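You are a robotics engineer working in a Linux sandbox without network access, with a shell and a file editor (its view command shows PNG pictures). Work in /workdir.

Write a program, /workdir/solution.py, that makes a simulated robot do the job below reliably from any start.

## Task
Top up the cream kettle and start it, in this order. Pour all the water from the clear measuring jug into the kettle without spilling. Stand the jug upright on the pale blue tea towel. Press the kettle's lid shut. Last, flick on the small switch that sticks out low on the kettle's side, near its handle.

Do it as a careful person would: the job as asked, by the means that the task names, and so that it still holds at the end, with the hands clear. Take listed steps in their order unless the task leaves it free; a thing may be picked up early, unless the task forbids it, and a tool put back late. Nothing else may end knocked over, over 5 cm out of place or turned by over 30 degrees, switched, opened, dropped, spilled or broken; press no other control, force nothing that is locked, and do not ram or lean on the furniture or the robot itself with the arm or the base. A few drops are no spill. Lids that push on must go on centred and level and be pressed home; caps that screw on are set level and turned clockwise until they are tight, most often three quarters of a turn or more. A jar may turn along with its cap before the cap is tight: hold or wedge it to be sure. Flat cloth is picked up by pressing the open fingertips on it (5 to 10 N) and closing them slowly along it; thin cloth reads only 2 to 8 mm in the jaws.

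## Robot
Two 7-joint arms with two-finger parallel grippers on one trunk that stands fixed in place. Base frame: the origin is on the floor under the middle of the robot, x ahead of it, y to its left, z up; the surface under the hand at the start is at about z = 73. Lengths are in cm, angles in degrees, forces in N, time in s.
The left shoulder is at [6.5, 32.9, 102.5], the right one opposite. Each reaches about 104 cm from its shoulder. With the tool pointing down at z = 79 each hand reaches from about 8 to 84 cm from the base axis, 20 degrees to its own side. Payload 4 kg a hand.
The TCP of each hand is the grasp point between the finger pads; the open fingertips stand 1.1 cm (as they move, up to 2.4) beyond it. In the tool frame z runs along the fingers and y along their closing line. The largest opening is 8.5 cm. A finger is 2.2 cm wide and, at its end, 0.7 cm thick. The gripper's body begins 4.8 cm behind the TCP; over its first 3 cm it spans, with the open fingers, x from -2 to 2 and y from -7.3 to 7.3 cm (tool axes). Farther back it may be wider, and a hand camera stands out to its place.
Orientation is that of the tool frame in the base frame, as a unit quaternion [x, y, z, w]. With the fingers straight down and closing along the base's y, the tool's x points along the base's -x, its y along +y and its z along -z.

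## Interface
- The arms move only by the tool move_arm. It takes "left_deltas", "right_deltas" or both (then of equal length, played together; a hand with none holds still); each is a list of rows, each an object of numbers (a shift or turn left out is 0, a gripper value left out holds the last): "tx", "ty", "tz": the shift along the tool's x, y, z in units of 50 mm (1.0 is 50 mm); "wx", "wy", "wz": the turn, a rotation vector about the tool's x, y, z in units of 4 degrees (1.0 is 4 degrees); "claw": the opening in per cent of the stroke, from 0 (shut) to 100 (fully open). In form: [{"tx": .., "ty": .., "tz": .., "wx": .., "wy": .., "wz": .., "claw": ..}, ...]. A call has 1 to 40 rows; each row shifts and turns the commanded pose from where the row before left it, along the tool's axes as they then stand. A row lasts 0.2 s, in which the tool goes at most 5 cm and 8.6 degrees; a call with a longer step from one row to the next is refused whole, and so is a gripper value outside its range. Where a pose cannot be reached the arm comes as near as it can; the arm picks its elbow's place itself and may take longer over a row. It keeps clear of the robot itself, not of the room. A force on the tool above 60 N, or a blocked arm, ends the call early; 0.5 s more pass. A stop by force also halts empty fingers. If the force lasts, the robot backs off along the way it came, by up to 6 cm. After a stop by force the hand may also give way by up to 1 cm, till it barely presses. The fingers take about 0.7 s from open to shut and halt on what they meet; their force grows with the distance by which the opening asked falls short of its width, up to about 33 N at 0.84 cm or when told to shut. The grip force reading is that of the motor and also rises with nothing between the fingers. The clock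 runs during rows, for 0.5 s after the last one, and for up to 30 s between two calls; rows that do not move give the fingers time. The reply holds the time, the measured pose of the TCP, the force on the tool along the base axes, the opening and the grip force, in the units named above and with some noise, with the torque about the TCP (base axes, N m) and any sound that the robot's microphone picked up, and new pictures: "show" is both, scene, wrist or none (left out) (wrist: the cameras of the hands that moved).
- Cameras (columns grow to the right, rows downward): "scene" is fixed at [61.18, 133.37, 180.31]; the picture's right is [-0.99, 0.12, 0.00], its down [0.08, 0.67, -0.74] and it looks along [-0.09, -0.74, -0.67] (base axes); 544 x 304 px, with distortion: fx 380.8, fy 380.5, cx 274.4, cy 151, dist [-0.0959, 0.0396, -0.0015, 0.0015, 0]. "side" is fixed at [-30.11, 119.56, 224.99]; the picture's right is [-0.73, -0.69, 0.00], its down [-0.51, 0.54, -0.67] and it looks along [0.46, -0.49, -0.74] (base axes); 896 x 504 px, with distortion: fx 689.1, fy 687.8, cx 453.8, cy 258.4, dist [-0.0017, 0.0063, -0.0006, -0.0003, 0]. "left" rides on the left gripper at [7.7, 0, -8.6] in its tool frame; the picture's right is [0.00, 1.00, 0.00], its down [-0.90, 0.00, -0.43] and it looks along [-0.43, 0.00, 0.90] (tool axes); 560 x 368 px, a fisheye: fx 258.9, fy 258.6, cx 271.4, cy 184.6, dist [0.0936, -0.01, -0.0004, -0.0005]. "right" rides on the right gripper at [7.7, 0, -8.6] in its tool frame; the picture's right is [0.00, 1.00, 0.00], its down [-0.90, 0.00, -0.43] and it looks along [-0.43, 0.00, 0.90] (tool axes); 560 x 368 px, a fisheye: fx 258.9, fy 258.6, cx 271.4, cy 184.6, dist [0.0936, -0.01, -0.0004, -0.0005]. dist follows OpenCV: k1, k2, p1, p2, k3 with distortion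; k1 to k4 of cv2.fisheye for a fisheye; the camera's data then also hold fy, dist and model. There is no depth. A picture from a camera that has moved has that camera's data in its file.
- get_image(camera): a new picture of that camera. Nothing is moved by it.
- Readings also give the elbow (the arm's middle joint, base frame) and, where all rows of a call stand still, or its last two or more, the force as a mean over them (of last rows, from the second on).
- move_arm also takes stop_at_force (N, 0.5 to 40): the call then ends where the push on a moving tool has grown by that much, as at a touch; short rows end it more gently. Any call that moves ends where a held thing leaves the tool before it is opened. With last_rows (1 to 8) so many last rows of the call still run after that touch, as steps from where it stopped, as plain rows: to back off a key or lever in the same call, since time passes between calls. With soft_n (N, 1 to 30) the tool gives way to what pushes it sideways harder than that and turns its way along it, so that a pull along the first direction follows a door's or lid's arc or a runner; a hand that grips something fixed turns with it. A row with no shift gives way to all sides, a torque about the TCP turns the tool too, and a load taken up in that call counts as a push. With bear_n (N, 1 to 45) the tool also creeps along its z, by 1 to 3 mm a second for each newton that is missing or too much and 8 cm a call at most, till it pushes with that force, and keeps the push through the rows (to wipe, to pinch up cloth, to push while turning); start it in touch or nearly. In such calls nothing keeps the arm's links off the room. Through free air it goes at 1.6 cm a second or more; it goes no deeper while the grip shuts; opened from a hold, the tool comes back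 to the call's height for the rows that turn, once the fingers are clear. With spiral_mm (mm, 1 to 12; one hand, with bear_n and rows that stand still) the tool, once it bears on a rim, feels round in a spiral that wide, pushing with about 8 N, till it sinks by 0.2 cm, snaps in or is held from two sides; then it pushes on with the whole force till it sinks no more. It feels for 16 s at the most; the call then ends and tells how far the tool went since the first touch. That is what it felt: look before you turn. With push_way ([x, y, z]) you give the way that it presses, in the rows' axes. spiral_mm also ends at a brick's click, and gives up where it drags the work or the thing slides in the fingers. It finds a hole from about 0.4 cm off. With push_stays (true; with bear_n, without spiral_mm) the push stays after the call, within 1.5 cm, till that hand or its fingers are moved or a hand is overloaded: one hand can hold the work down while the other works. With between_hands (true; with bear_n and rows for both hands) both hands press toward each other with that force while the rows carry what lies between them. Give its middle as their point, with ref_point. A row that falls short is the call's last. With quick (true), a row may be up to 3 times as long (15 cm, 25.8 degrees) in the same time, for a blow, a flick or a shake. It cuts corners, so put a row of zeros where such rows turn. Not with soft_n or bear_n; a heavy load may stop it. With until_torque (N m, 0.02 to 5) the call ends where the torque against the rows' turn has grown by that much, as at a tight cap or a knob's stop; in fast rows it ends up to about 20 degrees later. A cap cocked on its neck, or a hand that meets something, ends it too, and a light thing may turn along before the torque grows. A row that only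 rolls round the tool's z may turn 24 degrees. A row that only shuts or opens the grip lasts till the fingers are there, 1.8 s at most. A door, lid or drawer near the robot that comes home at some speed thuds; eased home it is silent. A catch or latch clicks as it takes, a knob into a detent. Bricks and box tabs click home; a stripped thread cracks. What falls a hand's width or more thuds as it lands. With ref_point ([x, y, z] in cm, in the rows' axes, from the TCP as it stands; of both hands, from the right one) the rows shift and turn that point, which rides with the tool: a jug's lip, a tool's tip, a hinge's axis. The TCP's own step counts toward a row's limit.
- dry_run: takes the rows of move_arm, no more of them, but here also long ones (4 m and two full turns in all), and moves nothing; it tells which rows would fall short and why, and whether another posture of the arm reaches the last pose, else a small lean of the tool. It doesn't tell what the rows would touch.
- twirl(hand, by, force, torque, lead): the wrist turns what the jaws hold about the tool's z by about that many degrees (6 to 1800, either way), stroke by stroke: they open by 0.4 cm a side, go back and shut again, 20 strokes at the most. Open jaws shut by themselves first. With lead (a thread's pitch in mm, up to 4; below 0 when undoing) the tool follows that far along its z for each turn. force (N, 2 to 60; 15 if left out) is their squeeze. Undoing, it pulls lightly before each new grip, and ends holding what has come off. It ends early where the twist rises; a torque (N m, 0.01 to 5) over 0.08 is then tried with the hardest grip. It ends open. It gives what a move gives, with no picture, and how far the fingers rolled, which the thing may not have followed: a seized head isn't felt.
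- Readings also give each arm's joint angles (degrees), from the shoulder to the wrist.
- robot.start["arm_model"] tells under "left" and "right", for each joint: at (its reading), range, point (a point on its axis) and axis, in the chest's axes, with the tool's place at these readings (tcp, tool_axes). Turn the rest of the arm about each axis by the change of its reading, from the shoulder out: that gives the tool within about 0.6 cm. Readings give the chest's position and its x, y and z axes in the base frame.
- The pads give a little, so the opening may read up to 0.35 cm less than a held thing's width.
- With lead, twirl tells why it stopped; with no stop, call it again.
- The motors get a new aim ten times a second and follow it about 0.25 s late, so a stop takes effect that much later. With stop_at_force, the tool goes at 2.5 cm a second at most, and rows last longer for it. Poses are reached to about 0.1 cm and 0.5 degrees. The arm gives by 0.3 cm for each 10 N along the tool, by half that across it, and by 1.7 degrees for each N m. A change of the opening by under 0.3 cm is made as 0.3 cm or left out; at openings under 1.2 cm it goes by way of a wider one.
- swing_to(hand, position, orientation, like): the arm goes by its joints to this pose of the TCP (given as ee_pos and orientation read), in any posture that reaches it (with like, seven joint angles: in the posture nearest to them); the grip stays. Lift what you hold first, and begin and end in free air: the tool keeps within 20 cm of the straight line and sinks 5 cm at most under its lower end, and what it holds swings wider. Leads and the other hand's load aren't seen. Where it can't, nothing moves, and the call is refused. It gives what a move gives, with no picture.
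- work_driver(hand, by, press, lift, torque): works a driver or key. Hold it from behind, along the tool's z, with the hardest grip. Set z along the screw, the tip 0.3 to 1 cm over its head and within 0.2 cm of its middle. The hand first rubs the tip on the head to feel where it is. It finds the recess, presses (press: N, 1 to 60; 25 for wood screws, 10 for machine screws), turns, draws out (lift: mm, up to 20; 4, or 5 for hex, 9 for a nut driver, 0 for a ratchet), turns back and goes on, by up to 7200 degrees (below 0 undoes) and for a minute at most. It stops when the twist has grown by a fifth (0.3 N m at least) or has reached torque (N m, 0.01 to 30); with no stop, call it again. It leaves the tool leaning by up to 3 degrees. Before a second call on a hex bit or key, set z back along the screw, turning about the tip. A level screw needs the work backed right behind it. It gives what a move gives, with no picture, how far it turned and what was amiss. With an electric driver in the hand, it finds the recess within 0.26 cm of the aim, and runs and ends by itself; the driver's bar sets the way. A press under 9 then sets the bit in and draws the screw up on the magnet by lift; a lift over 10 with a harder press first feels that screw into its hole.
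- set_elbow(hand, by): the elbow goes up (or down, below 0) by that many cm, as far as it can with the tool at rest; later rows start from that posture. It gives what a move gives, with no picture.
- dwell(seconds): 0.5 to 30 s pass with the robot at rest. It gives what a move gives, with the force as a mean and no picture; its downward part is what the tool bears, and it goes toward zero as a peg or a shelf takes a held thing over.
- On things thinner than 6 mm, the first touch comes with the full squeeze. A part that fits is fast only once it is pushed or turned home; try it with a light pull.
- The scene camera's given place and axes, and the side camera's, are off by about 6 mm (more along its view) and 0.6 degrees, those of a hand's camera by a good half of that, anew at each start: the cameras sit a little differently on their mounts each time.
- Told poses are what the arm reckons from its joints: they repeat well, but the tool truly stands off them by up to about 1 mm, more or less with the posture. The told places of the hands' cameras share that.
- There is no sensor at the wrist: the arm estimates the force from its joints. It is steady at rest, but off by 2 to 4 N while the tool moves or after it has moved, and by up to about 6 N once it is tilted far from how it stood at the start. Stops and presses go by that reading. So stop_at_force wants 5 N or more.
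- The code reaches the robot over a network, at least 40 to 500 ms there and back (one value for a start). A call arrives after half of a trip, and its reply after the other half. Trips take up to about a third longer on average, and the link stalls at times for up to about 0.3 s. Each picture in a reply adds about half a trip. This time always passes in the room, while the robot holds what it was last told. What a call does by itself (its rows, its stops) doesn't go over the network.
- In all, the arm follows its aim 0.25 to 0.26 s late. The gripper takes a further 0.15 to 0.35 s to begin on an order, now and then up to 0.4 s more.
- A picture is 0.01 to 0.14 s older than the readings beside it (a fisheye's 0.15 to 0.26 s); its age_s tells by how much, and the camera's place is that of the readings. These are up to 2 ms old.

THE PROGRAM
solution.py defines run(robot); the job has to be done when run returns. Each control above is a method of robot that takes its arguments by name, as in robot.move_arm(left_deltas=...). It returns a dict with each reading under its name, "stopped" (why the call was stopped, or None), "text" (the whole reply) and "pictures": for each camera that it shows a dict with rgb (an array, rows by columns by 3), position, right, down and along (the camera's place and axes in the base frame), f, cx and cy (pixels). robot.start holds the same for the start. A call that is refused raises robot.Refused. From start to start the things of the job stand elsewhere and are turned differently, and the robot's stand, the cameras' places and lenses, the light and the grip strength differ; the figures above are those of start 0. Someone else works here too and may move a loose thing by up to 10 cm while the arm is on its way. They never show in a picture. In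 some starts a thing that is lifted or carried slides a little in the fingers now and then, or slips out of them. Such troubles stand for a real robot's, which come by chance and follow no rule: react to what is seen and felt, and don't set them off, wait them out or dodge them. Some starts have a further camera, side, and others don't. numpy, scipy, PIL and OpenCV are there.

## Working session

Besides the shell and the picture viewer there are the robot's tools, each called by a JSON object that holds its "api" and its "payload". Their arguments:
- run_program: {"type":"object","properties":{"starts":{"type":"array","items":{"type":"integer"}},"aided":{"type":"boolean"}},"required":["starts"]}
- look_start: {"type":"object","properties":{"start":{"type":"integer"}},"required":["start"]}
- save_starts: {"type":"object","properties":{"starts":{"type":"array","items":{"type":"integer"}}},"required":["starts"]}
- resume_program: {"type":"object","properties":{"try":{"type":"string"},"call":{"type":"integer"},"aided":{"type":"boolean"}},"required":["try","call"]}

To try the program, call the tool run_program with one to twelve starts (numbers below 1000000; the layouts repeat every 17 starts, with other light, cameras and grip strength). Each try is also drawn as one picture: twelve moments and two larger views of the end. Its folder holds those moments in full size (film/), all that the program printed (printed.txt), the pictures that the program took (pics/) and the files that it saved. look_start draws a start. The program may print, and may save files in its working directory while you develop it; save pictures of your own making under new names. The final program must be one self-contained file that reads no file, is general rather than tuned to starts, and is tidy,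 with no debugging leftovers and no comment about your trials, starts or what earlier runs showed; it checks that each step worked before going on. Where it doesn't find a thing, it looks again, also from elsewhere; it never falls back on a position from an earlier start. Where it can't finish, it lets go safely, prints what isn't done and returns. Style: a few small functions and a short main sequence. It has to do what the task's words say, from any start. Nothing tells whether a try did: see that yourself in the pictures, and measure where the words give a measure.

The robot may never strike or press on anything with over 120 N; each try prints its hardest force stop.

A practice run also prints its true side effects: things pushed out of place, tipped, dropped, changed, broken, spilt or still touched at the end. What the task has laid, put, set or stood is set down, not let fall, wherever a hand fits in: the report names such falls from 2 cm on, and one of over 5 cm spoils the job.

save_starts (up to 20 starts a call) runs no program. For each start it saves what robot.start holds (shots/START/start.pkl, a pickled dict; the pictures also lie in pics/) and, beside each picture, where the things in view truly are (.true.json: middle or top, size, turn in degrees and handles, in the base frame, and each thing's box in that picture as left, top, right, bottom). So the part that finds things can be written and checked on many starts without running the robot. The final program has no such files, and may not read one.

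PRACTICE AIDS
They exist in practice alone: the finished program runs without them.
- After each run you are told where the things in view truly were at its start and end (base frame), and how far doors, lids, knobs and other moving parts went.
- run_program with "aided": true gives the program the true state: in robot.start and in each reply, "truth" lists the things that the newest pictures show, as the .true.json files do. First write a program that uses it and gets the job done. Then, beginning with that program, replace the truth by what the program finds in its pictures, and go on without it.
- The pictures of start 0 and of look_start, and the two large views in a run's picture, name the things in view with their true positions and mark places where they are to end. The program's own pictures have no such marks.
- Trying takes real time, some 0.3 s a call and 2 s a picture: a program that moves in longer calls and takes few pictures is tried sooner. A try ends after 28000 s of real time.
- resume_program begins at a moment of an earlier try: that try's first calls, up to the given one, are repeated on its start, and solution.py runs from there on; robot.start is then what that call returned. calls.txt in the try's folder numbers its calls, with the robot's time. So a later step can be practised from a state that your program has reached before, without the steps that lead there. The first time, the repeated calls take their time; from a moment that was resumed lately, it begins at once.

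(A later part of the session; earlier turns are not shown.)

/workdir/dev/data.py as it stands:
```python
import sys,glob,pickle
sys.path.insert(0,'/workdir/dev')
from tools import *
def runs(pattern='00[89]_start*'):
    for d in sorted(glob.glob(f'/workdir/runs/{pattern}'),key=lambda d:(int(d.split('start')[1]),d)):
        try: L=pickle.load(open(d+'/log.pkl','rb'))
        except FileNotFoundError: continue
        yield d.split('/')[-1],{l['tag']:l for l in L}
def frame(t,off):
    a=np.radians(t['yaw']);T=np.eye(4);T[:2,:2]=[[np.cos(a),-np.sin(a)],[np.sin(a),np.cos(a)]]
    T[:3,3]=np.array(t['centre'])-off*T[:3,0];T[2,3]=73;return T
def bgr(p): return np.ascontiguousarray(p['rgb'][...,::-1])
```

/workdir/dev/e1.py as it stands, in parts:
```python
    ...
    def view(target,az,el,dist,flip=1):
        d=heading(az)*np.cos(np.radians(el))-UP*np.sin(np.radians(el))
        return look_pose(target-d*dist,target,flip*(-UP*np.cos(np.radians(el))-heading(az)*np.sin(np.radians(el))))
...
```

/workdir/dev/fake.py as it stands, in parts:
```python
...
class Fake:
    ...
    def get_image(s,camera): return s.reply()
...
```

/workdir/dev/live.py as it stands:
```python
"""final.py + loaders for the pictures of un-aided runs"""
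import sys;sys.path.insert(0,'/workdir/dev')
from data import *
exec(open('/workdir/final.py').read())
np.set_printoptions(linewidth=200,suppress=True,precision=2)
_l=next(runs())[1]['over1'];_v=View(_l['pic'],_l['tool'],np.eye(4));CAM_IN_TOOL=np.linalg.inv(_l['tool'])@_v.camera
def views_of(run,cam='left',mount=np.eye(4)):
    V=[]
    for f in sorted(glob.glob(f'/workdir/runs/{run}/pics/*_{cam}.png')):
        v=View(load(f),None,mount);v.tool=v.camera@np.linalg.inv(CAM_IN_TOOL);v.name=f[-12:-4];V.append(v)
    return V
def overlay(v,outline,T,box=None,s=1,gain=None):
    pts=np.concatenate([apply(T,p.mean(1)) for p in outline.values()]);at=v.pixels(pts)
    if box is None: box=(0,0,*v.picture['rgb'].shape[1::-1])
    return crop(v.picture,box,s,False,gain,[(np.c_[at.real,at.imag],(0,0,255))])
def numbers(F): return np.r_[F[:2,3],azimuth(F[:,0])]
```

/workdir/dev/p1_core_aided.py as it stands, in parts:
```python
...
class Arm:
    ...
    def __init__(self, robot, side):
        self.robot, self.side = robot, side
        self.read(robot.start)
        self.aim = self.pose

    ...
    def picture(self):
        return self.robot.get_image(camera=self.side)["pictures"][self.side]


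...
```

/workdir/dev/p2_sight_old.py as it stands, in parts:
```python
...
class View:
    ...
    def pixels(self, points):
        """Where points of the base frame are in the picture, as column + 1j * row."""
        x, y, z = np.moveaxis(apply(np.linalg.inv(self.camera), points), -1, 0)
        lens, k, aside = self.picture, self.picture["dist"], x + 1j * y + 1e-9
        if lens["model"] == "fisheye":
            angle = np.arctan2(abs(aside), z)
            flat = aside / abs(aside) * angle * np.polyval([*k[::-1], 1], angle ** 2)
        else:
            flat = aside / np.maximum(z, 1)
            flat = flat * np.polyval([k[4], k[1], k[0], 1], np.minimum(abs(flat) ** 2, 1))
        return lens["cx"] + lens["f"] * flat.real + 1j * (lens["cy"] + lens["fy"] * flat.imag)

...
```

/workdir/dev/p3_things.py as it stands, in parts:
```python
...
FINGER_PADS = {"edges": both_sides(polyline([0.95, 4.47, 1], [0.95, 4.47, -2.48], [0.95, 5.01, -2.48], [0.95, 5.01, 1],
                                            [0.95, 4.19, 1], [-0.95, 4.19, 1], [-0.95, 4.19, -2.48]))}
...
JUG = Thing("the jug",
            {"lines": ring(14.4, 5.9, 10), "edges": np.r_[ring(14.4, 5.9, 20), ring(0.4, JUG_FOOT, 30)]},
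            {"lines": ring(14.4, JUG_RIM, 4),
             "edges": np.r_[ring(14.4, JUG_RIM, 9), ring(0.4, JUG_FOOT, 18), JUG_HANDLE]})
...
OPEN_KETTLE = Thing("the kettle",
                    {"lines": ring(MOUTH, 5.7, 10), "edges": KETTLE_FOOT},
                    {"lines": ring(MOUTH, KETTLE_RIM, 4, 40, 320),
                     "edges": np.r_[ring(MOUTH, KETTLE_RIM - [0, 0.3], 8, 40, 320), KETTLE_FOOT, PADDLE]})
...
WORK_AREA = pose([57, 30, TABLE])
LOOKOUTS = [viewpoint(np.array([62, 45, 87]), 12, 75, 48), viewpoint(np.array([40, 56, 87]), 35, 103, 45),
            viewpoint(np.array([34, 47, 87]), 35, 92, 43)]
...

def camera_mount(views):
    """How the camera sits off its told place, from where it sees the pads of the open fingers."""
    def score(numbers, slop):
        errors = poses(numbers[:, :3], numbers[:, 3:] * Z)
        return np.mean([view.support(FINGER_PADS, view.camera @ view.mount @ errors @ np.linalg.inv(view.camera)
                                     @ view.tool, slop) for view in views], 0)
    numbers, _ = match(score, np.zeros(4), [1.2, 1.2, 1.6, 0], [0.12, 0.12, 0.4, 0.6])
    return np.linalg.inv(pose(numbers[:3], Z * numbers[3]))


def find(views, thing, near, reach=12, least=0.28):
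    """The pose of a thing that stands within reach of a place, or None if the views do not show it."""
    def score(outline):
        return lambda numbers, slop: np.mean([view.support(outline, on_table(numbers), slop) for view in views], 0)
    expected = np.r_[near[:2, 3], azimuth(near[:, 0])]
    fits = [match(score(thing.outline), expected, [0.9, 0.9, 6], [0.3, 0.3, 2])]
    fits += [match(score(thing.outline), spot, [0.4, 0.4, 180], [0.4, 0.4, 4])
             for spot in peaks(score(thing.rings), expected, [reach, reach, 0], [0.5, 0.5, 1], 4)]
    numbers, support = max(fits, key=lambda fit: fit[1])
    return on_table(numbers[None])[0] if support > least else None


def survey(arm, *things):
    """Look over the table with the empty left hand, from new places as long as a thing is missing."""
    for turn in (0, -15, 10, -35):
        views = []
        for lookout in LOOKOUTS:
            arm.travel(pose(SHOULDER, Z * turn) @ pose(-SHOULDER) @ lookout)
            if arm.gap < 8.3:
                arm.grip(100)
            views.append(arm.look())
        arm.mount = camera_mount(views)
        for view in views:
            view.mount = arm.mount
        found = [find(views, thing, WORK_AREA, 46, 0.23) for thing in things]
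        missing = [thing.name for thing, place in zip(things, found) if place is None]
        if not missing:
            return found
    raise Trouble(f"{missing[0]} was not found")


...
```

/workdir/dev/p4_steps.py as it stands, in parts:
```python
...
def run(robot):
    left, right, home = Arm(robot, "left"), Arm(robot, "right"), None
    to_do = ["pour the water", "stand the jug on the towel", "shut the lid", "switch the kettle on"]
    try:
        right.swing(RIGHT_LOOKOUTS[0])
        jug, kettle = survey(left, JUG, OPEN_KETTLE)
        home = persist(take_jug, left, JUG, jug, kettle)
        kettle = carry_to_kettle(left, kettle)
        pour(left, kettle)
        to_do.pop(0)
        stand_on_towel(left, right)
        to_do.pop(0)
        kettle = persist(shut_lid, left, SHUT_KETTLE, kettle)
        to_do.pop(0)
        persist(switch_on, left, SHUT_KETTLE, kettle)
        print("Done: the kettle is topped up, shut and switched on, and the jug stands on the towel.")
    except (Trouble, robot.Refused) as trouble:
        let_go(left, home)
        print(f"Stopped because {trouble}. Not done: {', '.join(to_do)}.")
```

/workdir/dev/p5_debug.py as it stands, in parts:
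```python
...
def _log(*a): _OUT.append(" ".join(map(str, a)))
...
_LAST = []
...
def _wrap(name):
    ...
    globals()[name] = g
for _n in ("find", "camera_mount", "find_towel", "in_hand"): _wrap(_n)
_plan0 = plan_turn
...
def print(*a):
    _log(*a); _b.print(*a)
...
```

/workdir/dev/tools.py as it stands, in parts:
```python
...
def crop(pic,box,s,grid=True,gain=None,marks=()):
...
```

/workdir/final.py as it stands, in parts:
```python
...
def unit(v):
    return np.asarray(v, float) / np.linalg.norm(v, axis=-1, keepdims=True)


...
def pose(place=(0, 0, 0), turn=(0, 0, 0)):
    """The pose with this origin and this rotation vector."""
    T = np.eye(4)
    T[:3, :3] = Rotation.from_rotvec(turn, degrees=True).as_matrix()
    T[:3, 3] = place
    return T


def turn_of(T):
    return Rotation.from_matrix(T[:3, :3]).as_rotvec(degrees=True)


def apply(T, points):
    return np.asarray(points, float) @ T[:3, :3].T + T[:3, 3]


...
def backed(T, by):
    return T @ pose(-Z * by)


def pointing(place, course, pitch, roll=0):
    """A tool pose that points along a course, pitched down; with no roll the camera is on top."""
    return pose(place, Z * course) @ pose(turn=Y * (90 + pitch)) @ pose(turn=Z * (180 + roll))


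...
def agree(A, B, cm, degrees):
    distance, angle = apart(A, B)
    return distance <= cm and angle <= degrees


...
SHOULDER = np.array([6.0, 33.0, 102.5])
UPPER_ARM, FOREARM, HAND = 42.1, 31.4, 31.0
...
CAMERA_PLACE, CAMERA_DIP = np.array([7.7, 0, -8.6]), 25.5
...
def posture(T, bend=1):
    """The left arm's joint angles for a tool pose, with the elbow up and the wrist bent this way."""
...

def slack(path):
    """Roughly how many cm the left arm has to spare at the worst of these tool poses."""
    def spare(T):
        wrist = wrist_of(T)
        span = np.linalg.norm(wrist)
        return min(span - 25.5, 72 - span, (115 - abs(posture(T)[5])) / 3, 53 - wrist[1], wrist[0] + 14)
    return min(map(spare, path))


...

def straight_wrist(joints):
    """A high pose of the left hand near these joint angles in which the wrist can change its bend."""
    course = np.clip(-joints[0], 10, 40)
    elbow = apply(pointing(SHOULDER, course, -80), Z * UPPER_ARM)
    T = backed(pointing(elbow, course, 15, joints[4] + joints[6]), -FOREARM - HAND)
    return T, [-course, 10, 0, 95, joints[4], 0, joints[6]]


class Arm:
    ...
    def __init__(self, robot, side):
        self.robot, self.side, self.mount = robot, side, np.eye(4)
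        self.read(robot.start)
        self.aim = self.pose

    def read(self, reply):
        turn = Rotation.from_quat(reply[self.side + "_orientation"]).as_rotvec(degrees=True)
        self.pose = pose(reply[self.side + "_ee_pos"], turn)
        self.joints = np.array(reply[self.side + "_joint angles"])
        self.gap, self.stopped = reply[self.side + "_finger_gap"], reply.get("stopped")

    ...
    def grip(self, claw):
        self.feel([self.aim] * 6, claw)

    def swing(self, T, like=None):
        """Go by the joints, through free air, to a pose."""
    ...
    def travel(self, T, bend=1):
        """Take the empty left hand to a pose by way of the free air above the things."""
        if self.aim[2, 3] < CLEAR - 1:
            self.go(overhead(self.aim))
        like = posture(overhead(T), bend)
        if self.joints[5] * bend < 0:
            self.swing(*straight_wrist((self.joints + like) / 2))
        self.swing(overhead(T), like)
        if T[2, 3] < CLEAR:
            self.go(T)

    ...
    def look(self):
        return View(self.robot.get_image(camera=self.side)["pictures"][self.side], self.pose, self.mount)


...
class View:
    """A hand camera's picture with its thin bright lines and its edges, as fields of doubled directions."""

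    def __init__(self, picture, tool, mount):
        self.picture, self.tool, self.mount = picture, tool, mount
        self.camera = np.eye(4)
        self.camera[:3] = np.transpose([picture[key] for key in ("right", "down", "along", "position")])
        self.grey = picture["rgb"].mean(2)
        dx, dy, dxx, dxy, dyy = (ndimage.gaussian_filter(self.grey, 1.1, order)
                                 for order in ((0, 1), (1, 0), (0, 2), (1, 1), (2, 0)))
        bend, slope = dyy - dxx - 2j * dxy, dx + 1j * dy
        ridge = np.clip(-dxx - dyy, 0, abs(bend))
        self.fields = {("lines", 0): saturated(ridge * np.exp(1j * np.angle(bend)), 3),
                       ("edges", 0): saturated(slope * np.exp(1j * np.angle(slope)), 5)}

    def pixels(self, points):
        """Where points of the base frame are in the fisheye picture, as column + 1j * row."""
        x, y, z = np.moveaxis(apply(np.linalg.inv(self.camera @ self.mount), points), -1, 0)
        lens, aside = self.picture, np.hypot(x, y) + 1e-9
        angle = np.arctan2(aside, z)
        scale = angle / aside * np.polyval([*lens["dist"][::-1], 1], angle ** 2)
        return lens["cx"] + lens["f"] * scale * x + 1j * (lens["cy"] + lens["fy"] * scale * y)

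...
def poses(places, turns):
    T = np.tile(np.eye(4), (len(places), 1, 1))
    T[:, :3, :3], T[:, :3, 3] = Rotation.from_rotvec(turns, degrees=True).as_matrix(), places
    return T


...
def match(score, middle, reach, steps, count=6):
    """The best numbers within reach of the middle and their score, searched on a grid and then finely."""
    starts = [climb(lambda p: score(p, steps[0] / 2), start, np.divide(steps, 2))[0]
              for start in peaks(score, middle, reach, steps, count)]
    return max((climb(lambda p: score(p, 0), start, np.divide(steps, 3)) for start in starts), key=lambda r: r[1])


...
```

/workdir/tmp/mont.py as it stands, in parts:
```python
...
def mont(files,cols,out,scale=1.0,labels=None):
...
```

View /workdir/tmp/m.png

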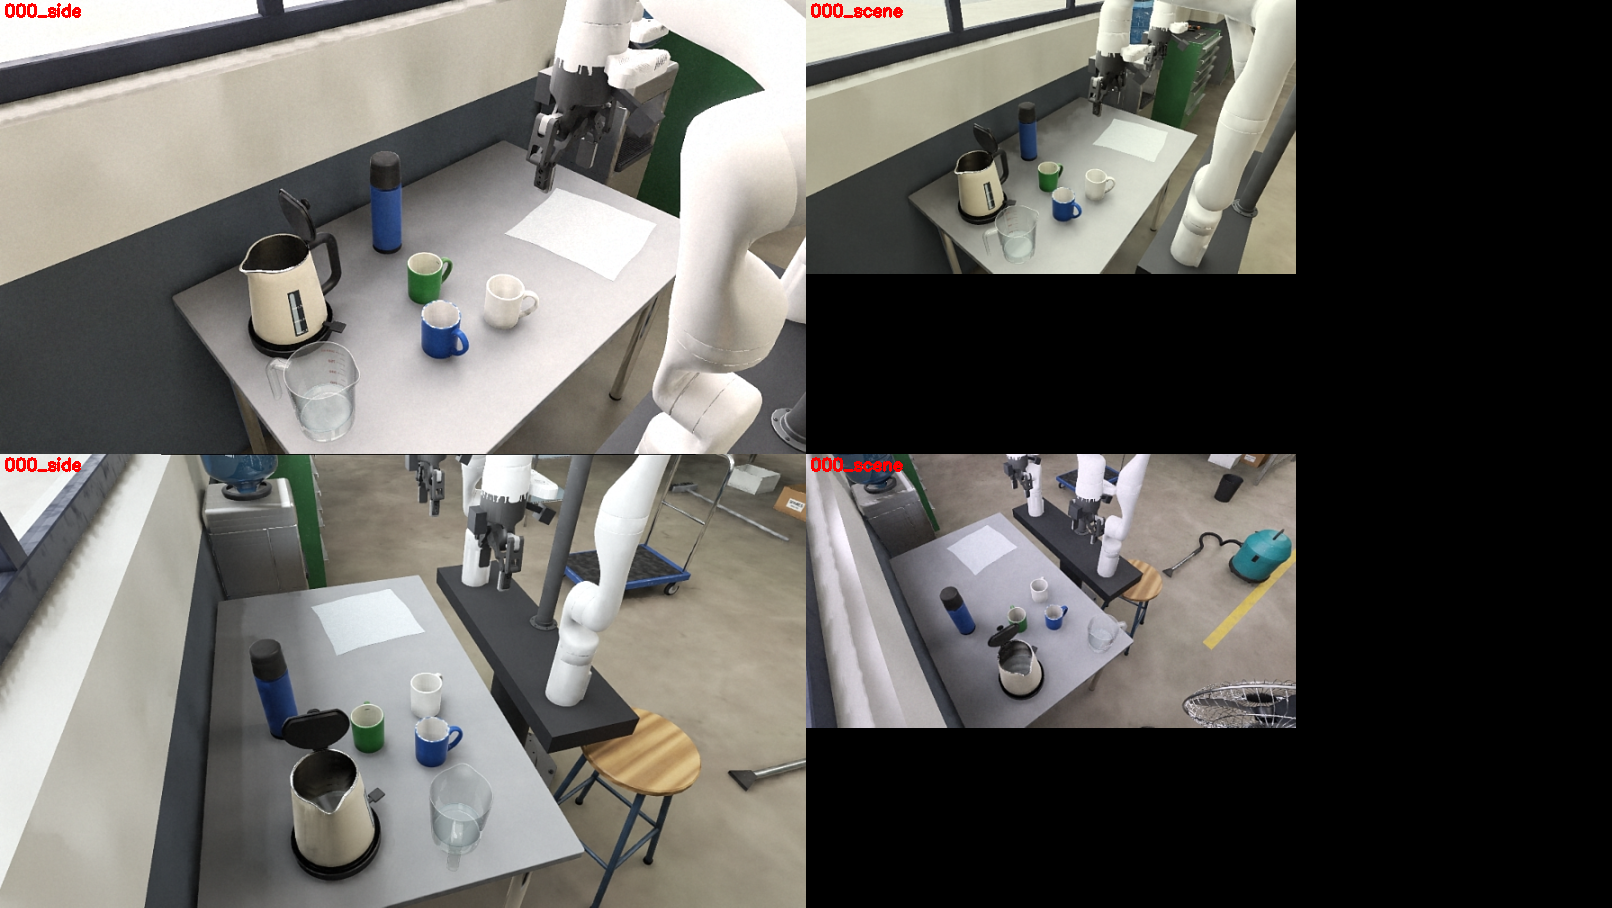

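```bash
cd /workdir && cat > tmp/t4.py <<'E'
import sys,re,ast;sys.path.insert(0,'/workdir/dev')
from live import *
V=views_of('011_start1704')
print([(v.name,np.round(v.camera[:3,3]).tolist()) for v in V])
mont([crop(v.picture,(0,0,560,368),1) for v in V[1:10]],3,'/workdir/tmp/m.png',1,[v.name for v in V[1:10]])
E
python3 tmp/t4.py
```

```text
[('000_left', [27.0, 46.0, 128.0]), ('005_left', [50.0, 42.0, 133.0]), ('007_left', [48.0, 62.0, 131.0]), ('010_left', [35.0, 48.0, 130.0]), ('014_left', [55.0, 80.0, 113.0]), ('016_left', [55.0, 80.0, 100.0]), ('024_left', [50.0, 81.0, 103.0]), ('031_left', [34.0, 75.0, 118.0]), ('033_left', [37.0, 76.0, 96.0]), ('041_left', [42.0, 56.0, 129.0]), ('042_left', [42.0, 56.0, 129.0]), ('062_left', [57.0, -11.0, 112.0]), ('070_left', [54.0, -1.0, 98.0]), ('077_left', [64.0, 56.0, 125.0]), ('086_left', [64.0, 56.0, 125.0]), ('087_left', [64.0, 56.0, 125.0]), ('091_left', [48.0, 45.0, 106.0]), ('098_left', [51.0, 47.0, 94.0])]
```

View /workdir/tmp/m.png

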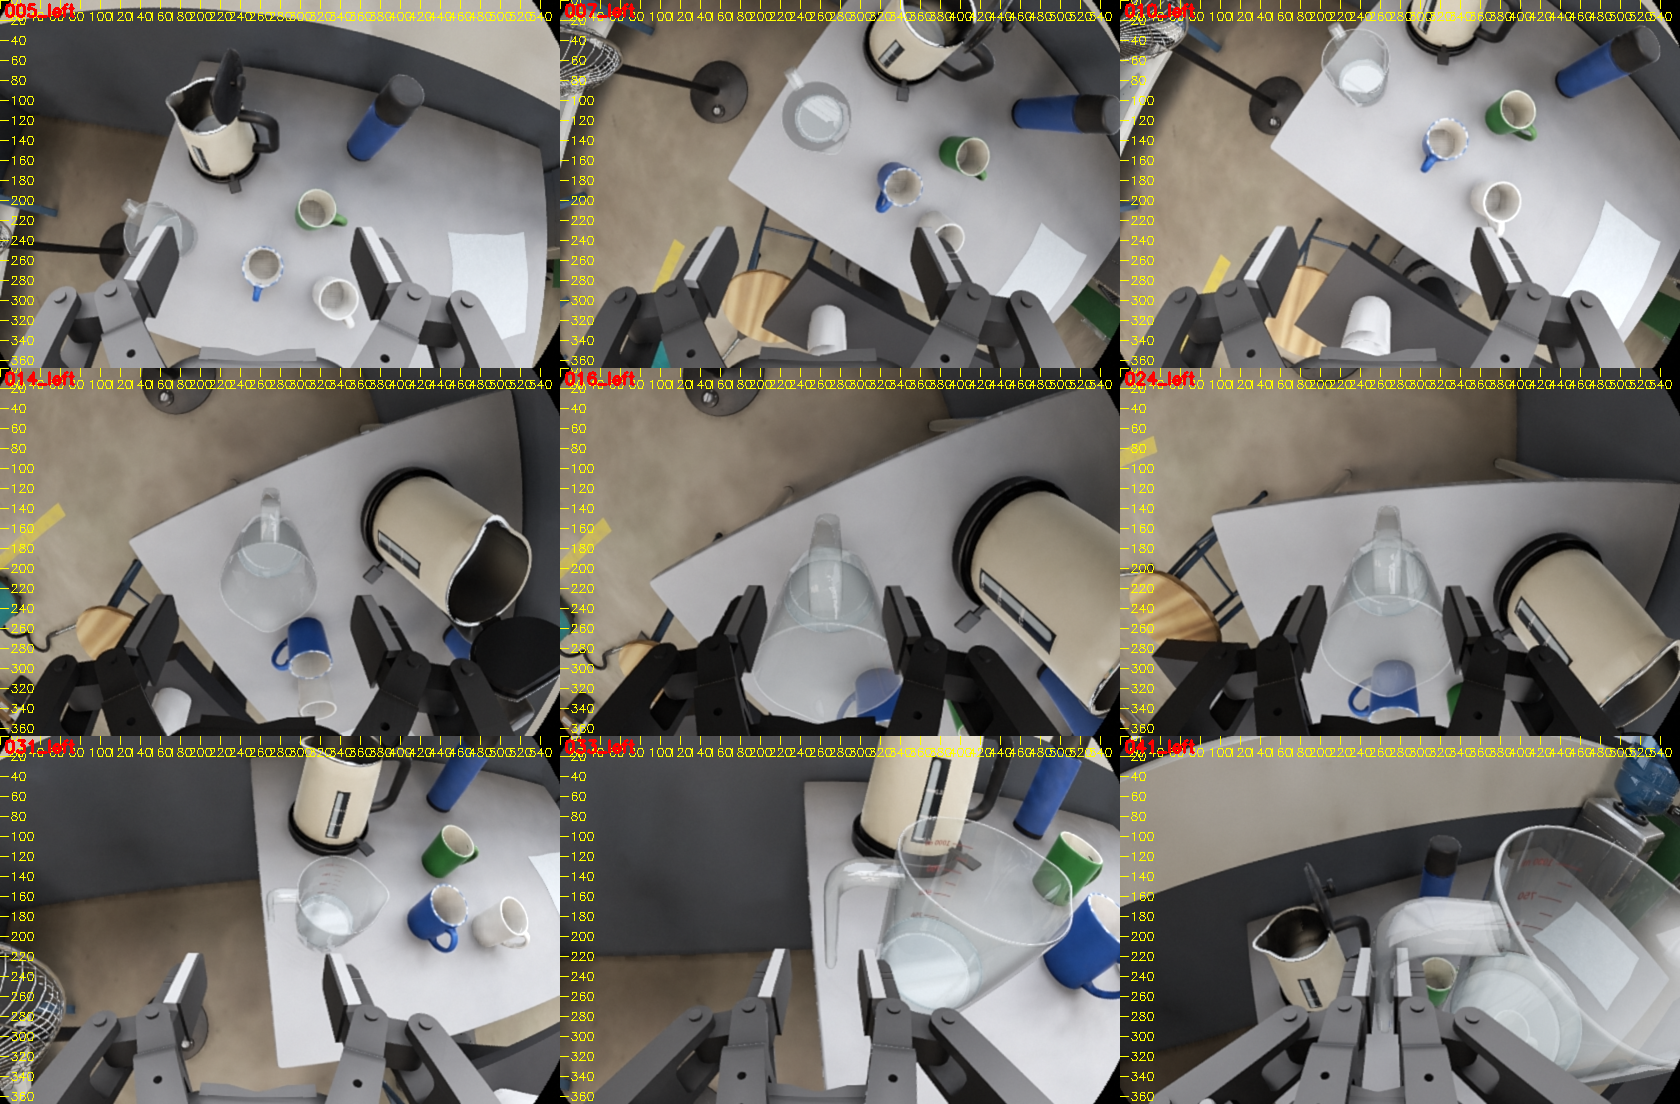

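```bash
cd /workdir && cat > tmp/t4.py <<'E'
import sys,re,ast;sys.path.insert(0,'/workdir/dev')
from live import *
from scipy.optimize import least_squares
V={v.name[:3]:v for v in views_of('011_start1704')}
def tri(obs,x0):
    r=least_squares(lambda p:np.concatenate([[(V[k].pixels(p)-uv).real,(V[k].pixels(p)-uv).imag] for k,uv in obs]),x0);return r.x,r.fun
print(tri([('007',159+91j),('010',155+105j),('014',178+18j)],[40,110,0]))
print(tri([('007',62+60j),('010',68+30j),('031',66+260j)],[40,100,110]))
print(tri([('007',60+62j),('010',52+45j)],[40,100,110]))
E
python3 tmp/t4.py
```

```text
(array([ 31.65, 112.11,  15.34]), array([ 0.95,  3.4 ,  1.74, -2.09, -1.24, -1.85]))
(array([ 36.56, 105.72,  84.78]), array([ 1.46, -0.11, -0.02, -3.93,  0.31,  2.65]))
(array([ 30.88, 121.25,  71.51]), array([-6.27,  1.11,  6.96, -0.11]))
```

```bash
cd /workdir && cp final.py dev/final_v1.py && python3 - <<'E'
import re
def sub(f,a,b):
    s=open(f).read();assert s.count(a)==1,(f,a,s.count(a));open(f,'w').write(s.replace(a,b))
f='dev/p1_core.py'
sub(f,'''def straight_wrist(joints):
    """A high pose of the left hand near these joint angles in which the wrist can change its bend."""
    course = np.clip(-joints[0], 10, 40)
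    elbow = apply(pointing(SHOULDER, course, -80), Z * UPPER_ARM)
    T = backed(pointing(elbow, course, 15, joints[4] + joints[6]), -FOREARM - HAND)
    return T, [-course, 10, 0, 95, joints[4], 0, joints[6]]
''','''def wrist_flip(start, end):
    """Joint angles between two postures of opposite bend, by way of a high one with the wrist straight."""
    middle = (start + end) / 2
    straight = np.array([np.clip(middle[0], -40, -10), 10, 0, 95, middle[4], 0, middle[6]])
    return (start + straight) / 2, straight, (straight + end) / 2
''')
sub(f,'''def slack(path):''','''def tool_pose(joints):
    """The left hand's pose at these joint angles, with the elbow up."""
    q1, q2, _, q4, q5, q6, q7 = joints
    elbow = pose(SHOULDER, -Z * q1) @ pose(turn=Y * q2) @ pose(Z * UPPER_ARM, Y * q4)
    return elbow @ pose(Z * FOREARM, Z * q5) @ pose(turn=Y * q6) @ pose(Z * HAND, Z * (q7 + 180))


def slack(path):''')
sub(f,'''            self.swing(*straight_wrist((self.joints + like) / 2))
''','''            for joints in wrist_flip(self.joints, like):
                self.swing(tool_pose(joints), joints)
''')
sub(f,'''        return View(self.robot.get_image(camera=self.side)["pictures"][self.side], self.pose, self.mount)
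''','''        return View(self.robot.get_image(camera=self.side)["pictures"][self.side], self.pose, self.skew)

    def look_from(self, T):
        self.travel(T)
        if self.gap < 8.3:
            self.grip(100)
        return self.look()
''')
sub(f,'''        self.robot, self.side, self.mount = robot, side, np.eye(4)
''','''        self.robot, self.side = robot, side
        self.skew = np.eye(4)  # how things seem moved against the hand, as its camera sits off its told place
''')
f='dev/p2_sight.py'
sub(f,'''    def __init__(self, picture, tool, mount):
        self.picture, self.tool, self.mount = picture, tool, mount
        self.camera = np.eye(4)
        self.camera[:3] = np.transpose([picture[key] for key in ("right", "down", "along", "position")])
''','''    def __init__(self, picture, tool, skew):
        told = np.r_[np.transpose([picture[key] for key in ("right", "down", "along", "position")]), [[0, 0, 0, 1]]]
        self.picture, self.tool = picture, tool
        self.camera = tool @ np.linalg.inv(tool @ skew) @ told
''')
sub(f,'np.linalg.inv(self.camera @ self.mount)','np.linalg.inv(self.camera)')
f='dev/p3_things.py'
s=open(f).read()
a=s.index('def camera_mount');b=s.index('def find(')
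s=s[:a]+s[b:]
s=s.replace('''def survey(arm, *things):''','''def calibrate(arm):
    """Find the left camera's skew.

    The finger pads show its shift and roll; its tilt is the one at which opposite looks at the kettle agree.
    """
    def shifts(numbers):
        return poses(numbers[:, :3] @ axes, numbers[:, 3:] * axes[2])

    def tilts(numbers):
        return poses(0 * numbers[:, :3], numbers[:, :2] @ axes[:2])

    def pads_score(numbers, slop):
        return np.mean([view.support(FINGER_PADS, view.tool @ shifts(numbers), slop) for view in views], 0)

    def kettle_score(numbers, slop):
        places = poses(numbers[:, 2:] @ [X, Y], 0 * numbers[:, :3]) @ kettle
        return np.mean([view.support(OPEN_KETTLE.outline, view.tool @ arm.skew @ tilts(numbers)
                                     @ np.linalg.inv(view.tool) @ places, slop) for view in views], 0)
    axes = unit([np.cross(CAMERA_PLACE, Y), Y, -CAMERA_PLACE])
    views = [arm.look_from(pointing([58, 48, 120], 15, 75, roll)) for roll in (90, -90)]
    arm.skew = shifts(match(pads_score, np.zeros(4), [1.2, 1.2, 1.6, 0], [0.12, 0.12, 0.4, 0.6])[0][None])[0]
    kettle = find(views[:1], OPEN_KETTLE, WORK_AREA, 46)
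    if kettle is not None:
        numbers, support = match(kettle_score, np.zeros(4), [1.2] * 4, [0.4] * 4)
        if support > 0.4:
            arm.skew = arm.skew @ tilts(numbers[None])[0]


def survey(arm, *things):''')
a=s.index('        views = []\n');b=s.index('        found = [find(views, thing, WORK_AREA')
s=s[:a]+'''        views = [arm.look_from(pose(SHOULDER, Z * turn) @ pose(-SHOULDER) @ lookout) for lookout in LOOKOUTS]
'''+s[b:]
open(f,'w').write(s)
f='dev/p4_steps.py'
sub(f,'''        jug, kettle = survey(left, JUG, OPEN_KETTLE)
''','''        calibrate(left)
        jug, kettle = survey(left, JUG, OPEN_KETTLE)
''')
f='dev/p5_debug.py'
sub(f,'''for _n in ("find", "camera_mount", "find_towel", "in_hand"): _wrap(_n)''','''for _n in ("find", "find_towel", "in_hand"): _wrap(_n)
_cal0 = calibrate
def calibrate(arm):
    _cal0(arm); _log("tilt calibrate ", np.round(_LAST[-1][0], 2).tolist(), "score", round(_LAST[-1][1], 2), "next - skew", np.round(np.r_[arm.skew[:3, 3], turn_of(arm.skew)], 2).tolist())''')
E
dev/build.sh debug; cat tmp/t1.py; cat dev/fake.py | head -70
```

```text
820 ../solution.py
import sys;sys.path.insert(0,'/workdir/dev');sys.path.insert(0,'/workdir')
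import os,io,contextlib;os.chdir('/workdir/tmp')
from fake import *
import solution as S
for n in range(17):
    f=Fake(n);b=io.StringIO()
    orig=S.note
    def note(tag,arm,cam=None):
        if tag=='turned':
            j=f.truth['measuring jug'];F=S.frame(j,1.5);d=arm.pose[:3,3]-F[:3,3]
            F=S.pose(F[:3,3],S.Z*S.azimuth(d));j=dict(j,centre=S.apply(F,[1.5,0,7.2]).tolist(),yaw=S.azimuth(d));f.truth['measuring jug']=j
        return orig(tag,arm,None)
    S.note=note
    with contextlib.redirect_stdout(b): S.run(f)
    S.note=orig
    L=b.getvalue().split('\n')
    Q=np.array([t[0] for t in f.trace]+[np.zeros(7)])
    print(n,[l for l in L if l.startswith(('turn ','cost','TROUBLE','slack','MOVED'))],'fail',sum(not t[2] for t in f.trace),abs(Q).max(0).round())
    if str(n) in sys.argv: print('\n'.join(L))
"""Kinematics-only stand-in for the robot (development only)."""
import sys,pickle,json,glob
sys.path.insert(0,'/workdir/dev')
import numpy as np
from scipy.spatial.transform import Rotation as Rot
from base import Kin
def truth_of(s):
    th={}
    for f in sorted(glob.glob(f'/workdir/shots/{s}/pics/*.true.json')):
        d=json.load(open(f)); d=d if isinstance(d,list) else d.get('things',d)
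        for t in d: th.setdefault(t['name'],t)
    return th
class Fake:
    class Refused(Exception): pass
    W=np.ones(7)
    def __init__(s,n,truth=None):
        s.start=pickle.load(open(f'/workdir/shots/{n}/start.pkl','rb'))
        s.truth=truth or truth_of(n); s.start['truth']=list(s.truth.values())
        s.kin={h:Kin(s.start,h) for h in('left','right')}
        s.q={h:np.radians(s.start[h+'_joint angles']) for h in s.kin}
        s.aim={h:s.kin[h].fk(s.q[h])[0] for h in s.kin}
        s.gap={h:8.5 for h in s.kin}; s.trace=[]
    def reply(s):
        r=dict(stopped=None,text='',truth=list(s.truth.values()),pictures={'left':{},'right':{}})
        for h in s.kin:
            T,pts,_=s.kin[h].fk(s.q[h])
            r[h+'_ee_pos']=T[:3,3].tolist();r[h+'_orientation']=Rot.from_matrix(T[:3,:3]).as_quat().tolist()
            r[h+'_joint angles']=np.degrees(s.q[h]).tolist();r[h+'_finger_gap']=s.gap[h];r[h+'_ft_force']=[0,0,0];r[h+'_torque']=[0,0,0];r[h+'_elbow']=pts[3].tolist()
        return r
    def move_arm(s,left_deltas=None,right_deltas=None,**kw):
        for h,rows in(('left',left_deltas),('right',right_deltas)):
            for row in rows or []:
                t=np.array([row.get(k,0) for k in('tx','ty','tz')])*5;w=np.radians([row.get(k,0)*4 for k in('wx','wy','wz')])
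                assert np.linalg.norm(t)<=5.001 and np.degrees(np.linalg.norm(w))<=8.6,(t,w)
                S=np.eye(4);S[:3,:3]=Rot.from_rotvec(w).as_matrix();S[:3,3]=t
                s.aim[h]=s.aim[h]@S
                q,ok=s.kin[h].ik(s.aim[h],s.q[h],margin=0.0)
                if h=='left': s.trace.append((np.degrees(q),np.degrees(abs(q-s.q[h]).max()),ok,s.aim[h].copy()))
                s.q[h]=q
        return s.reply()
    def swing_to(s,hand,position,orientation,like):
        T=np.eye(4);T[:3,:3]=Rot.from_quat(orientation).as_matrix();T[:3,3]=position
        q,ok=s.kin[hand].ik(T,np.radians(like))
        if not ok: raise s.Refused('swing')
        s.q[hand]=q;s.aim[hand]=T
        return s.reply()
    def get_image(s,camera): return s.reply()
    def set_elbow(s,hand,by):
        k=s.kin[hand];q=s.q[hand]
        for _ in range(200):
            F,pts,axs=k.fk(q);J=np.vstack([np.cross(axs,F[:3,3]-pts).T/30,axs.T]);n=np.linalg.svd(J)[2][-1]
            best=max((k.ik(s.aim[hand],q+d*n*0.04)  for d in(-1,1)),key=lambda r:k.fk(r[0])[1][3,2] if r[1] else -1)
            if not best[1] or k.fk(best[0])[1][3,2]<=pts[3,2]+1e-3: break
            q=best[0]
        s.q[hand]=q
        return s.reply()
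```

```bash
cd /workdir && cat > tmp/t4.py <<'E'
exec(open('/workdir/final.py').read())
np.set_printoptions(suppress=True,precision=1)
for r in (90,-90):
    T=pointing([58,48,120],15,75,r);print(posture(T),slack([T]),abs(tool_pose(posture(T))-T).max())
for q in wrist_flip(np.array([-108,3,6,103,137,-91,-66.]),np.array([-17,14,0,87,0,39,0.])): print(q,tool_pose(q)[:3,3])
for q in wrist_flip(np.array([-39,36,0,38,0,106,-70.]),np.array([-65,-3,0,110,136,-48,-111.])): print(q,tool_pose(q)[:3,3])
E
python3 tmp/t4.py
```

```text
[-16.3  22.1   0.   52.3  -0.3  90.6  91.2] 5.848799449417385 3.552713678800501e-14
[-16.3  22.1   0.   52.3  -0.3  90.6 -88.8] 5.848799449417385 3.552713678800501e-14
[-74.    6.5   3.   99.  102.8 -45.5 -49.5] [ 41.8  79.6 125.4]
[-40.   10.    0.   95.   68.5   0.  -33. ] [ 57.8  76.4 127.8]
[-28.5  12.    0.   91.   34.2  19.5 -16.5] [ 61.1  69.6 121.7]
[-39.5  23.    0.   66.5  34.   53.  -80.2] [ 48.6  86.1 121.2]
[-40.   10.    0.   95.   68.    0.  -90.5] [ 57.8  76.4 127.8]
[ -52.5    3.5    0.   102.5  102.   -24.  -100.8] [ 51.9  72.5 125.5]
```

{"api": "run_program", "payload": {"starts": [1707,1706,1712,1714,1715,1716]}}

```text
start 1707: the program ran to its end; ended at 225 s after 81 calls; force stops 0; side effects: none; picture: runs/012_start1707/film.png
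truly, at the start (base frame, cm): measuring jug middle [34.0, 51.1, 80.2], turned 4.0 degrees; kettle middle [72.0, 50.6, 84.4], turned -90.0 degrees; tea towel middle [49.9, -25.1, 73.1], its own corners [[62.8, -7.1, 73.1], [33.0, -12.1, 73.1], [37.5, -42.2, 73.1], [67.3, -37.1, 73.1]], 100% lying open; kettle lid middle [72.1, 48.4, 100.2], turned to 82.0 degrees (shut 0.0, open 82.0); kettle switch middle [62.4, 48.2, 76.8], turned to 0.0 degrees (shut 0.0, open 14.0); mug middle [42.0, 3.1, 77.7], turned -140.0 degrees; flask cup middle [80.0, 20.0, 96.2], turned -90.0 degrees
truly, at the end (base frame, cm): measuring jug middle [50.8, -24.7, 80.3], turned 17.0 degrees; kettle middle [72.0, 50.6, 84.4], turned -90.0 degrees; tea towel middle [49.9, -25.1, 73.1], its own corners [[62.8, -7.1, 73.1], [33.0, -12.1, 73.1], [37.5, -42.2, 73.1], [67.3, -37.1, 73.1]], 100% lying open; kettle lid middle [72.1, 53.4, 94.5], turned to -0.0 degrees (shut 0.0, open 82.0); kettle switch middle [62.5, 48.3, 75.8], turned to 14.0 degrees (shut 0.0, open 14.0); flask cup middle [80.0, 20.0, 96.2], turned -90.0 degrees; mug middle [45.0, 20.1, 77.7], turned 180.0 degrees; kettle base middle [72.0, 53.8, 74.1], turned -90.0 degrees; vacuum flask middle [80.0, 20.0, 85.6], turned -90.0 degrees
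truly, parts that move: kettle lid turns from 0 (shut) to 82 (open) degrees: 82 at the start, -0 to 82 on the way, -0 at the end; kettle switch turns from 0 (shut) to 14 (open) degrees: 0 at the start, 0 to 14 on the way, 14 at the end
Done: the kettle is topped up, shut and switched on, and the jug stands on the towel.

start 1706: the program ran to its end; ended at 225 s after 84 calls; force stops 0; side effects: none; picture: runs/012_start1706/film.png
truly, at the start (base frame, cm): measuring jug middle [54.5, 62.4, 80.2], turned 118.0 degrees; kettle middle [77.0, 50.6, 84.4], turned -90.0 degrees; tea towel middle [54.9, -25.1, 73.1], its own corners [[67.8, -7.1, 73.1], [38.0, -12.1, 73.1], [42.5, -42.2, 73.1], [72.3, -37.1, 73.1]], 100% lying open; kettle lid middle [77.1, 48.4, 100.2], turned to 82.0 degrees (shut 0.0, open 82.0); kettle switch middle [67.4, 48.2, 76.8], turned to 0.0 degrees (shut 0.0, open 14.0); mug middle [37.7, 13.0, 77.7], turned -140.0 degrees
truly, at the end (base frame, cm): measuring jug middle [55.6, -25.2, 80.3], turned 21.0 degrees; kettle middle [77.0, 50.6, 84.4], turned -90.0 degrees; tea towel middle [54.9, -25.1, 73.1], its own corners [[67.8, -7.1, 73.1], [38.0, -12.1, 73.1], [42.5, -42.2, 73.1], [72.3, -37.1, 73.1]], 100% lying open; kettle lid middle [77.1, 53.4, 94.5], turned to -0.0 degrees (shut 0.0, open 82.0); kettle switch middle [67.5, 48.3, 75.8], turned to 14.0 degrees (shut 0.0, open 14.0); flask cup middle [85.0, 20.0, 96.2], turned -90.0 degrees; mug middle [40.7, 30.0, 77.7], turned 180.0 degrees; mug middle [55.7, 20.0, 77.7], turned -100.0 degrees; kettle base middle [77.0, 53.8, 74.1], turned -90.0 degrees; vacuum flask middle [85.0, 20.0, 85.6], turned -90.0 degrees
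truly, parts that move: kettle lid turns from 0 (shut) to 82 (open) degrees: 82 at the start, -0 to 82 on the way, -0 at the end; kettle switch turns from 0 (shut) to 14 (open) degrees: 0 at the start, 0 to 14 on the way, 14 at the end; floor fan vanes turns from 0 (shut) to 180 (open) degrees: 0 at the start, 0 to 0 on the way, 0 at the end
Done: the kettle is topped up, shut and switched on, and the jug stands on the towel.

start 1712: the program ran to its end; ended at 252 s after 85 calls; force stops 0; side effects: none; picture: runs/012_start1712/film.png
truly, at the start (base frame, cm): measuring jug middle [41.1, 49.0, 80.2], turned -174.0 degrees; kettle middle [72.0, 50.6, 84.4], turned -90.0 degrees; tea towel middle [49.9, -25.1, 73.1], its own corners [[62.8, -7.1, 73.1], [33.0, -12.1, 73.1], [37.5, -42.2, 73.1], [67.3, -37.1, 73.1]], 100% lying open; kettle lid middle [72.1, 48.4, 100.2], turned to 82.0 degrees (shut 0.0, open 82.0); kettle switch middle [62.4, 48.2, 76.8], turned to 0.0 degrees (shut 0.0, open 14.0); mug middle [34.1, 13.0, 77.7], turned -140.0 degrees; mug middle [37.1, 30.0, 77.7], turned 180.0 degrees
truly, at the end (base frame, cm): measuring jug middle [50.2, -24.8, 80.3], turned 19.0 degrees; kettle middle [72.0, 50.6, 84.4], turned -90.0 degrees; tea towel middle [49.9, -25.1, 73.1], its own corners [[62.8, -7.1, 73.1], [33.0, -12.1, 73.1], [37.5, -42.1, 73.1], [67.3, -37.1, 73.1]], 100% lying open; kettle lid middle [72.1, 53.4, 94.5], turned to -0.0 degrees (shut 0.0, open 82.0); kettle switch middle [62.5, 48.3, 75.8], turned to 14.0 degrees (shut 0.0, open 14.0); flask cup middle [80.0, 20.0, 96.2], turned -90.0 degrees; mug middle [37.1, 30.0, 77.7], turned 180.0 degrees; mug middle [52.1, 20.0, 77.7], turned -100.0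 degrees; kettle base middle [72.0, 53.8, 74.1], turned -90.0 degrees; vacuum flask middle [80.0, 20.0, 85.6], turned -90.0 degrees
truly, parts that move: kettle lid turns from 0 (shut) to 82 (open) degrees: 82 at the start, -0 to 82 on the way, -0 at the end; kettle switch turns from 0 (shut) to 14 (open) degrees: 0 at the start, 0 to 14 on the way, 14 at the end; floor fan vanes turns from 0 (shut) to 180 (open) degrees: 0 at the start, 0 to 0 on the way, 0 at the end
Done: the kettle is topped up, shut and switched on, and the jug stands on the towel.

start 1714: the program ran to its end; ended at 242 s after 85 calls; force stops 0; side effects: none; picture: runs/012_start1714/film.png
truly, at the start (base frame, cm): measuring jug middle [45.5, 50.8, 80.2], turned -133.0 degrees; kettle middle [67.0, 50.6, 84.4], turned -90.0 degrees; tea towel middle [44.9, -25.1, 73.1], its own corners [[57.8, -7.1, 73.1], [28.0, -12.1, 73.1], [32.5, -42.1, 73.1], [62.3, -37.1, 73.1]], 100% lying open; kettle lid middle [67.1, 48.4, 100.2], turned to 82.0 degrees (shut 0.0, open 82.0); kettle switch middle [57.4, 48.2, 76.8], turned to 0.0 degrees (shut 0.0, open 14.0); mug middle [37.0, 9.8, 77.7], turned -140.0 degrees
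truly, at the end (base frame, cm): measuring jug middle [45.4, -24.0, 80.3], turned 15.0 degrees; kettle middle [67.0, 50.6, 84.4], turned -90.0 degrees; tea towel middle [44.9, -25.1, 73.1], its own corners [[57.8, -7.1, 73.1], [28.0, -12.1, 73.1], [32.5, -42.1, 73.1], [62.3, -37.1, 73.1]], 100% lying open; kettle lid middle [67.1, 53.4, 94.5], turned to -0.0 degrees (shut 0.0, open 82.0); kettle switch middle [57.5, 48.3, 75.8], turned to 14.0 degrees (shut 0.0, open 14.0); mug middle [40.0, 26.8, 77.7], turned 180.0 degrees; flask cup middle [75.0, 20.0, 96.2], turned -90.0 degrees; kettle base middle [67.0, 53.8, 74.1], turned -90.0 degrees; mug middle [55.0, 16.8, 77.7], turned -100.0 degrees; vacuum flask middle [75.0, 20.0, 85.6], turned -90.0 degrees
truly, parts that move: kettle lid turns from 0 (shut) to 82 (open) degrees: 82 at the start, -0 to 82 on the way, -0 at the end; kettle switch turns from 0 (shut) to 14 (open) degrees: 0 at the start, 0 to 14 on the way, 14 at the end; floor fan vanes turns from 0 (shut) to 180 (open) degrees: 0 at the start, 0 to 0 on the way, 0 at the end
Done: the kettle is topped up, shut and switched on, and the jug stands on the towel.

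start 1715: the program ran to its end; ended at 225 s after 85 calls; force stops 0; side effects: none; picture: runs/012_start1715/film.png
truly, at the start (base frame, cm): measuring jug middle [51.7, 51.3, 80.2], turned 98.0 degrees; kettle middle [72.0, 55.6, 84.4], turned -90.0 degrees; tea towel middle [49.9, -20.1, 73.1], its own corners [[62.8, -2.1, 73.1], [33.0, -7.1, 73.1], [37.5, -37.2, 73.1], [67.3, -32.1, 73.1]], 100% lying open; kettle lid middle [72.1, 53.4, 100.2], turned to 82.0 degrees (shut 0.0, open 82.0); kettle switch middle [62.4, 53.2, 76.8], turned to 0.0 degrees (shut 0.0, open 14.0); mug middle [48.1, 35.0, 77.7], turned 180.0 degrees; mug middle [45.1, 18.0, 77.7], turned -140.0 degrees
truly, at the end (base frame, cm): measuring jug middle [51.2, -19.4, 80.3], turned 21.0 degrees; kettle middle [72.0, 55.6, 84.4], turned -90.0 degrees; tea towel middle [49.9, -20.1, 73.1], its own corners [[62.8, -2.1, 73.1], [33.0, -7.1, 73.1], [37.5, -37.2, 73.1], [67.3, -32.1, 73.1]], 100% lying open; kettle lid middle [72.1, 58.4, 94.5], turned to -0.0 degrees (shut 0.0, open 82.0); kettle switch middle [62.5, 53.3, 75.8], turned to 14.0 degrees (shut 0.0, open 14.0); mug middle [48.1, 35.0, 77.7], turned 180.0 degrees; flask cup middle [80.0, 25.0, 96.2], turned -90.0 degrees; mug middle [63.1, 25.0, 77.7], turned -100.0 degrees; kettle base middle [72.0, 58.8, 74.1], turned -90.0 degrees; vacuum flask middle [80.0, 25.0, 85.6], turned -90.0 degrees; mug middle [45.1, 18.0, 77.7], turned -140.0 degrees
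truly, parts that move: kettle lid turns from 0 (shut) to 82 (open) degrees: 82 at the start, -0 to 82 on the way, -0 at the end; kettle switch turns from 0 (shut) to 14 (open) degrees: 0 at the start, 0 to 14 on the way, 14 at the end
Done: the kettle is topped up, shut and switched on, and the jug stands on the towel.

start 1716: the program ran to its end; ended at 201 s after 70 calls; force stops 0; side effects: none; picture: runs/012_start1716/film.png
truly, at the start (base frame, cm): measuring jug middle [30.0, 58.7, 80.2], turned 96.0 degrees; kettle middle [67.0, 50.6, 84.4], turned -90.0 degrees; tea towel middle [44.9, -25.1, 73.1], its own corners [[57.8, -7.1, 73.1], [28.0, -12.1, 73.1], [32.5, -42.1, 73.1], [62.3, -37.1, 73.1]], 100% lying open; kettle lid middle [67.1, 48.4, 100.2], turned to 82.0 degrees (shut 0.0, open 82.0); kettle switch middle [57.4, 48.2, 76.8], turned to 0.0 degrees (shut 0.0, open 14.0); mug middle [37.0, 5.2, 77.7], turned -140.0 degrees
truly, at the end (base frame, cm): measuring jug middle [46.4, -24.6, 80.3], turned 17.0 degrees; kettle middle [67.0, 50.6, 84.4], turned -90.0 degrees; tea towel middle [44.9, -25.1, 73.1], its own corners [[57.8, -7.1, 73.1], [28.0, -12.1, 73.1], [32.5, -42.1, 73.1], [62.3, -37.1, 73.1]], 100% lying open; kettle lid middle [67.1, 53.4, 94.5], turned to -0.0 degrees (shut 0.0, open 82.0); kettle switch middle [57.5, 48.3, 75.8], turned to 14.0 degrees (shut 0.0, open 14.0); flask cup middle [75.0, 20.0, 96.2], turned -90.0 degrees; mug middle [40.0, 22.2, 77.7], turned 180.0 degrees; kettle base middle [67.0, 53.8, 74.1], turned -90.0 degrees; vacuum flask middle [75.0, 20.0, 85.6], turned -90.0 degrees; mug middle [55.0, 12.2, 77.7], turned -100.0 degrees
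truly, parts that move: kettle lid turns from 0 (shut) to 82 (open) degrees: 82 at the start, -0 to 82 on the way, -0 at the end; kettle switch turns from 0 (shut) to 14 (open) degrees: 0 at the start, 0 to 14 on the way, 14 at the end; floor fan vanes turns from 0 (shut) to 180 (open) degrees: 0 at the start, 0 to 0 on the way, 0 at the end
Done: the kettle is topped up, shut and switched on, and the jug stands on the towel.
```

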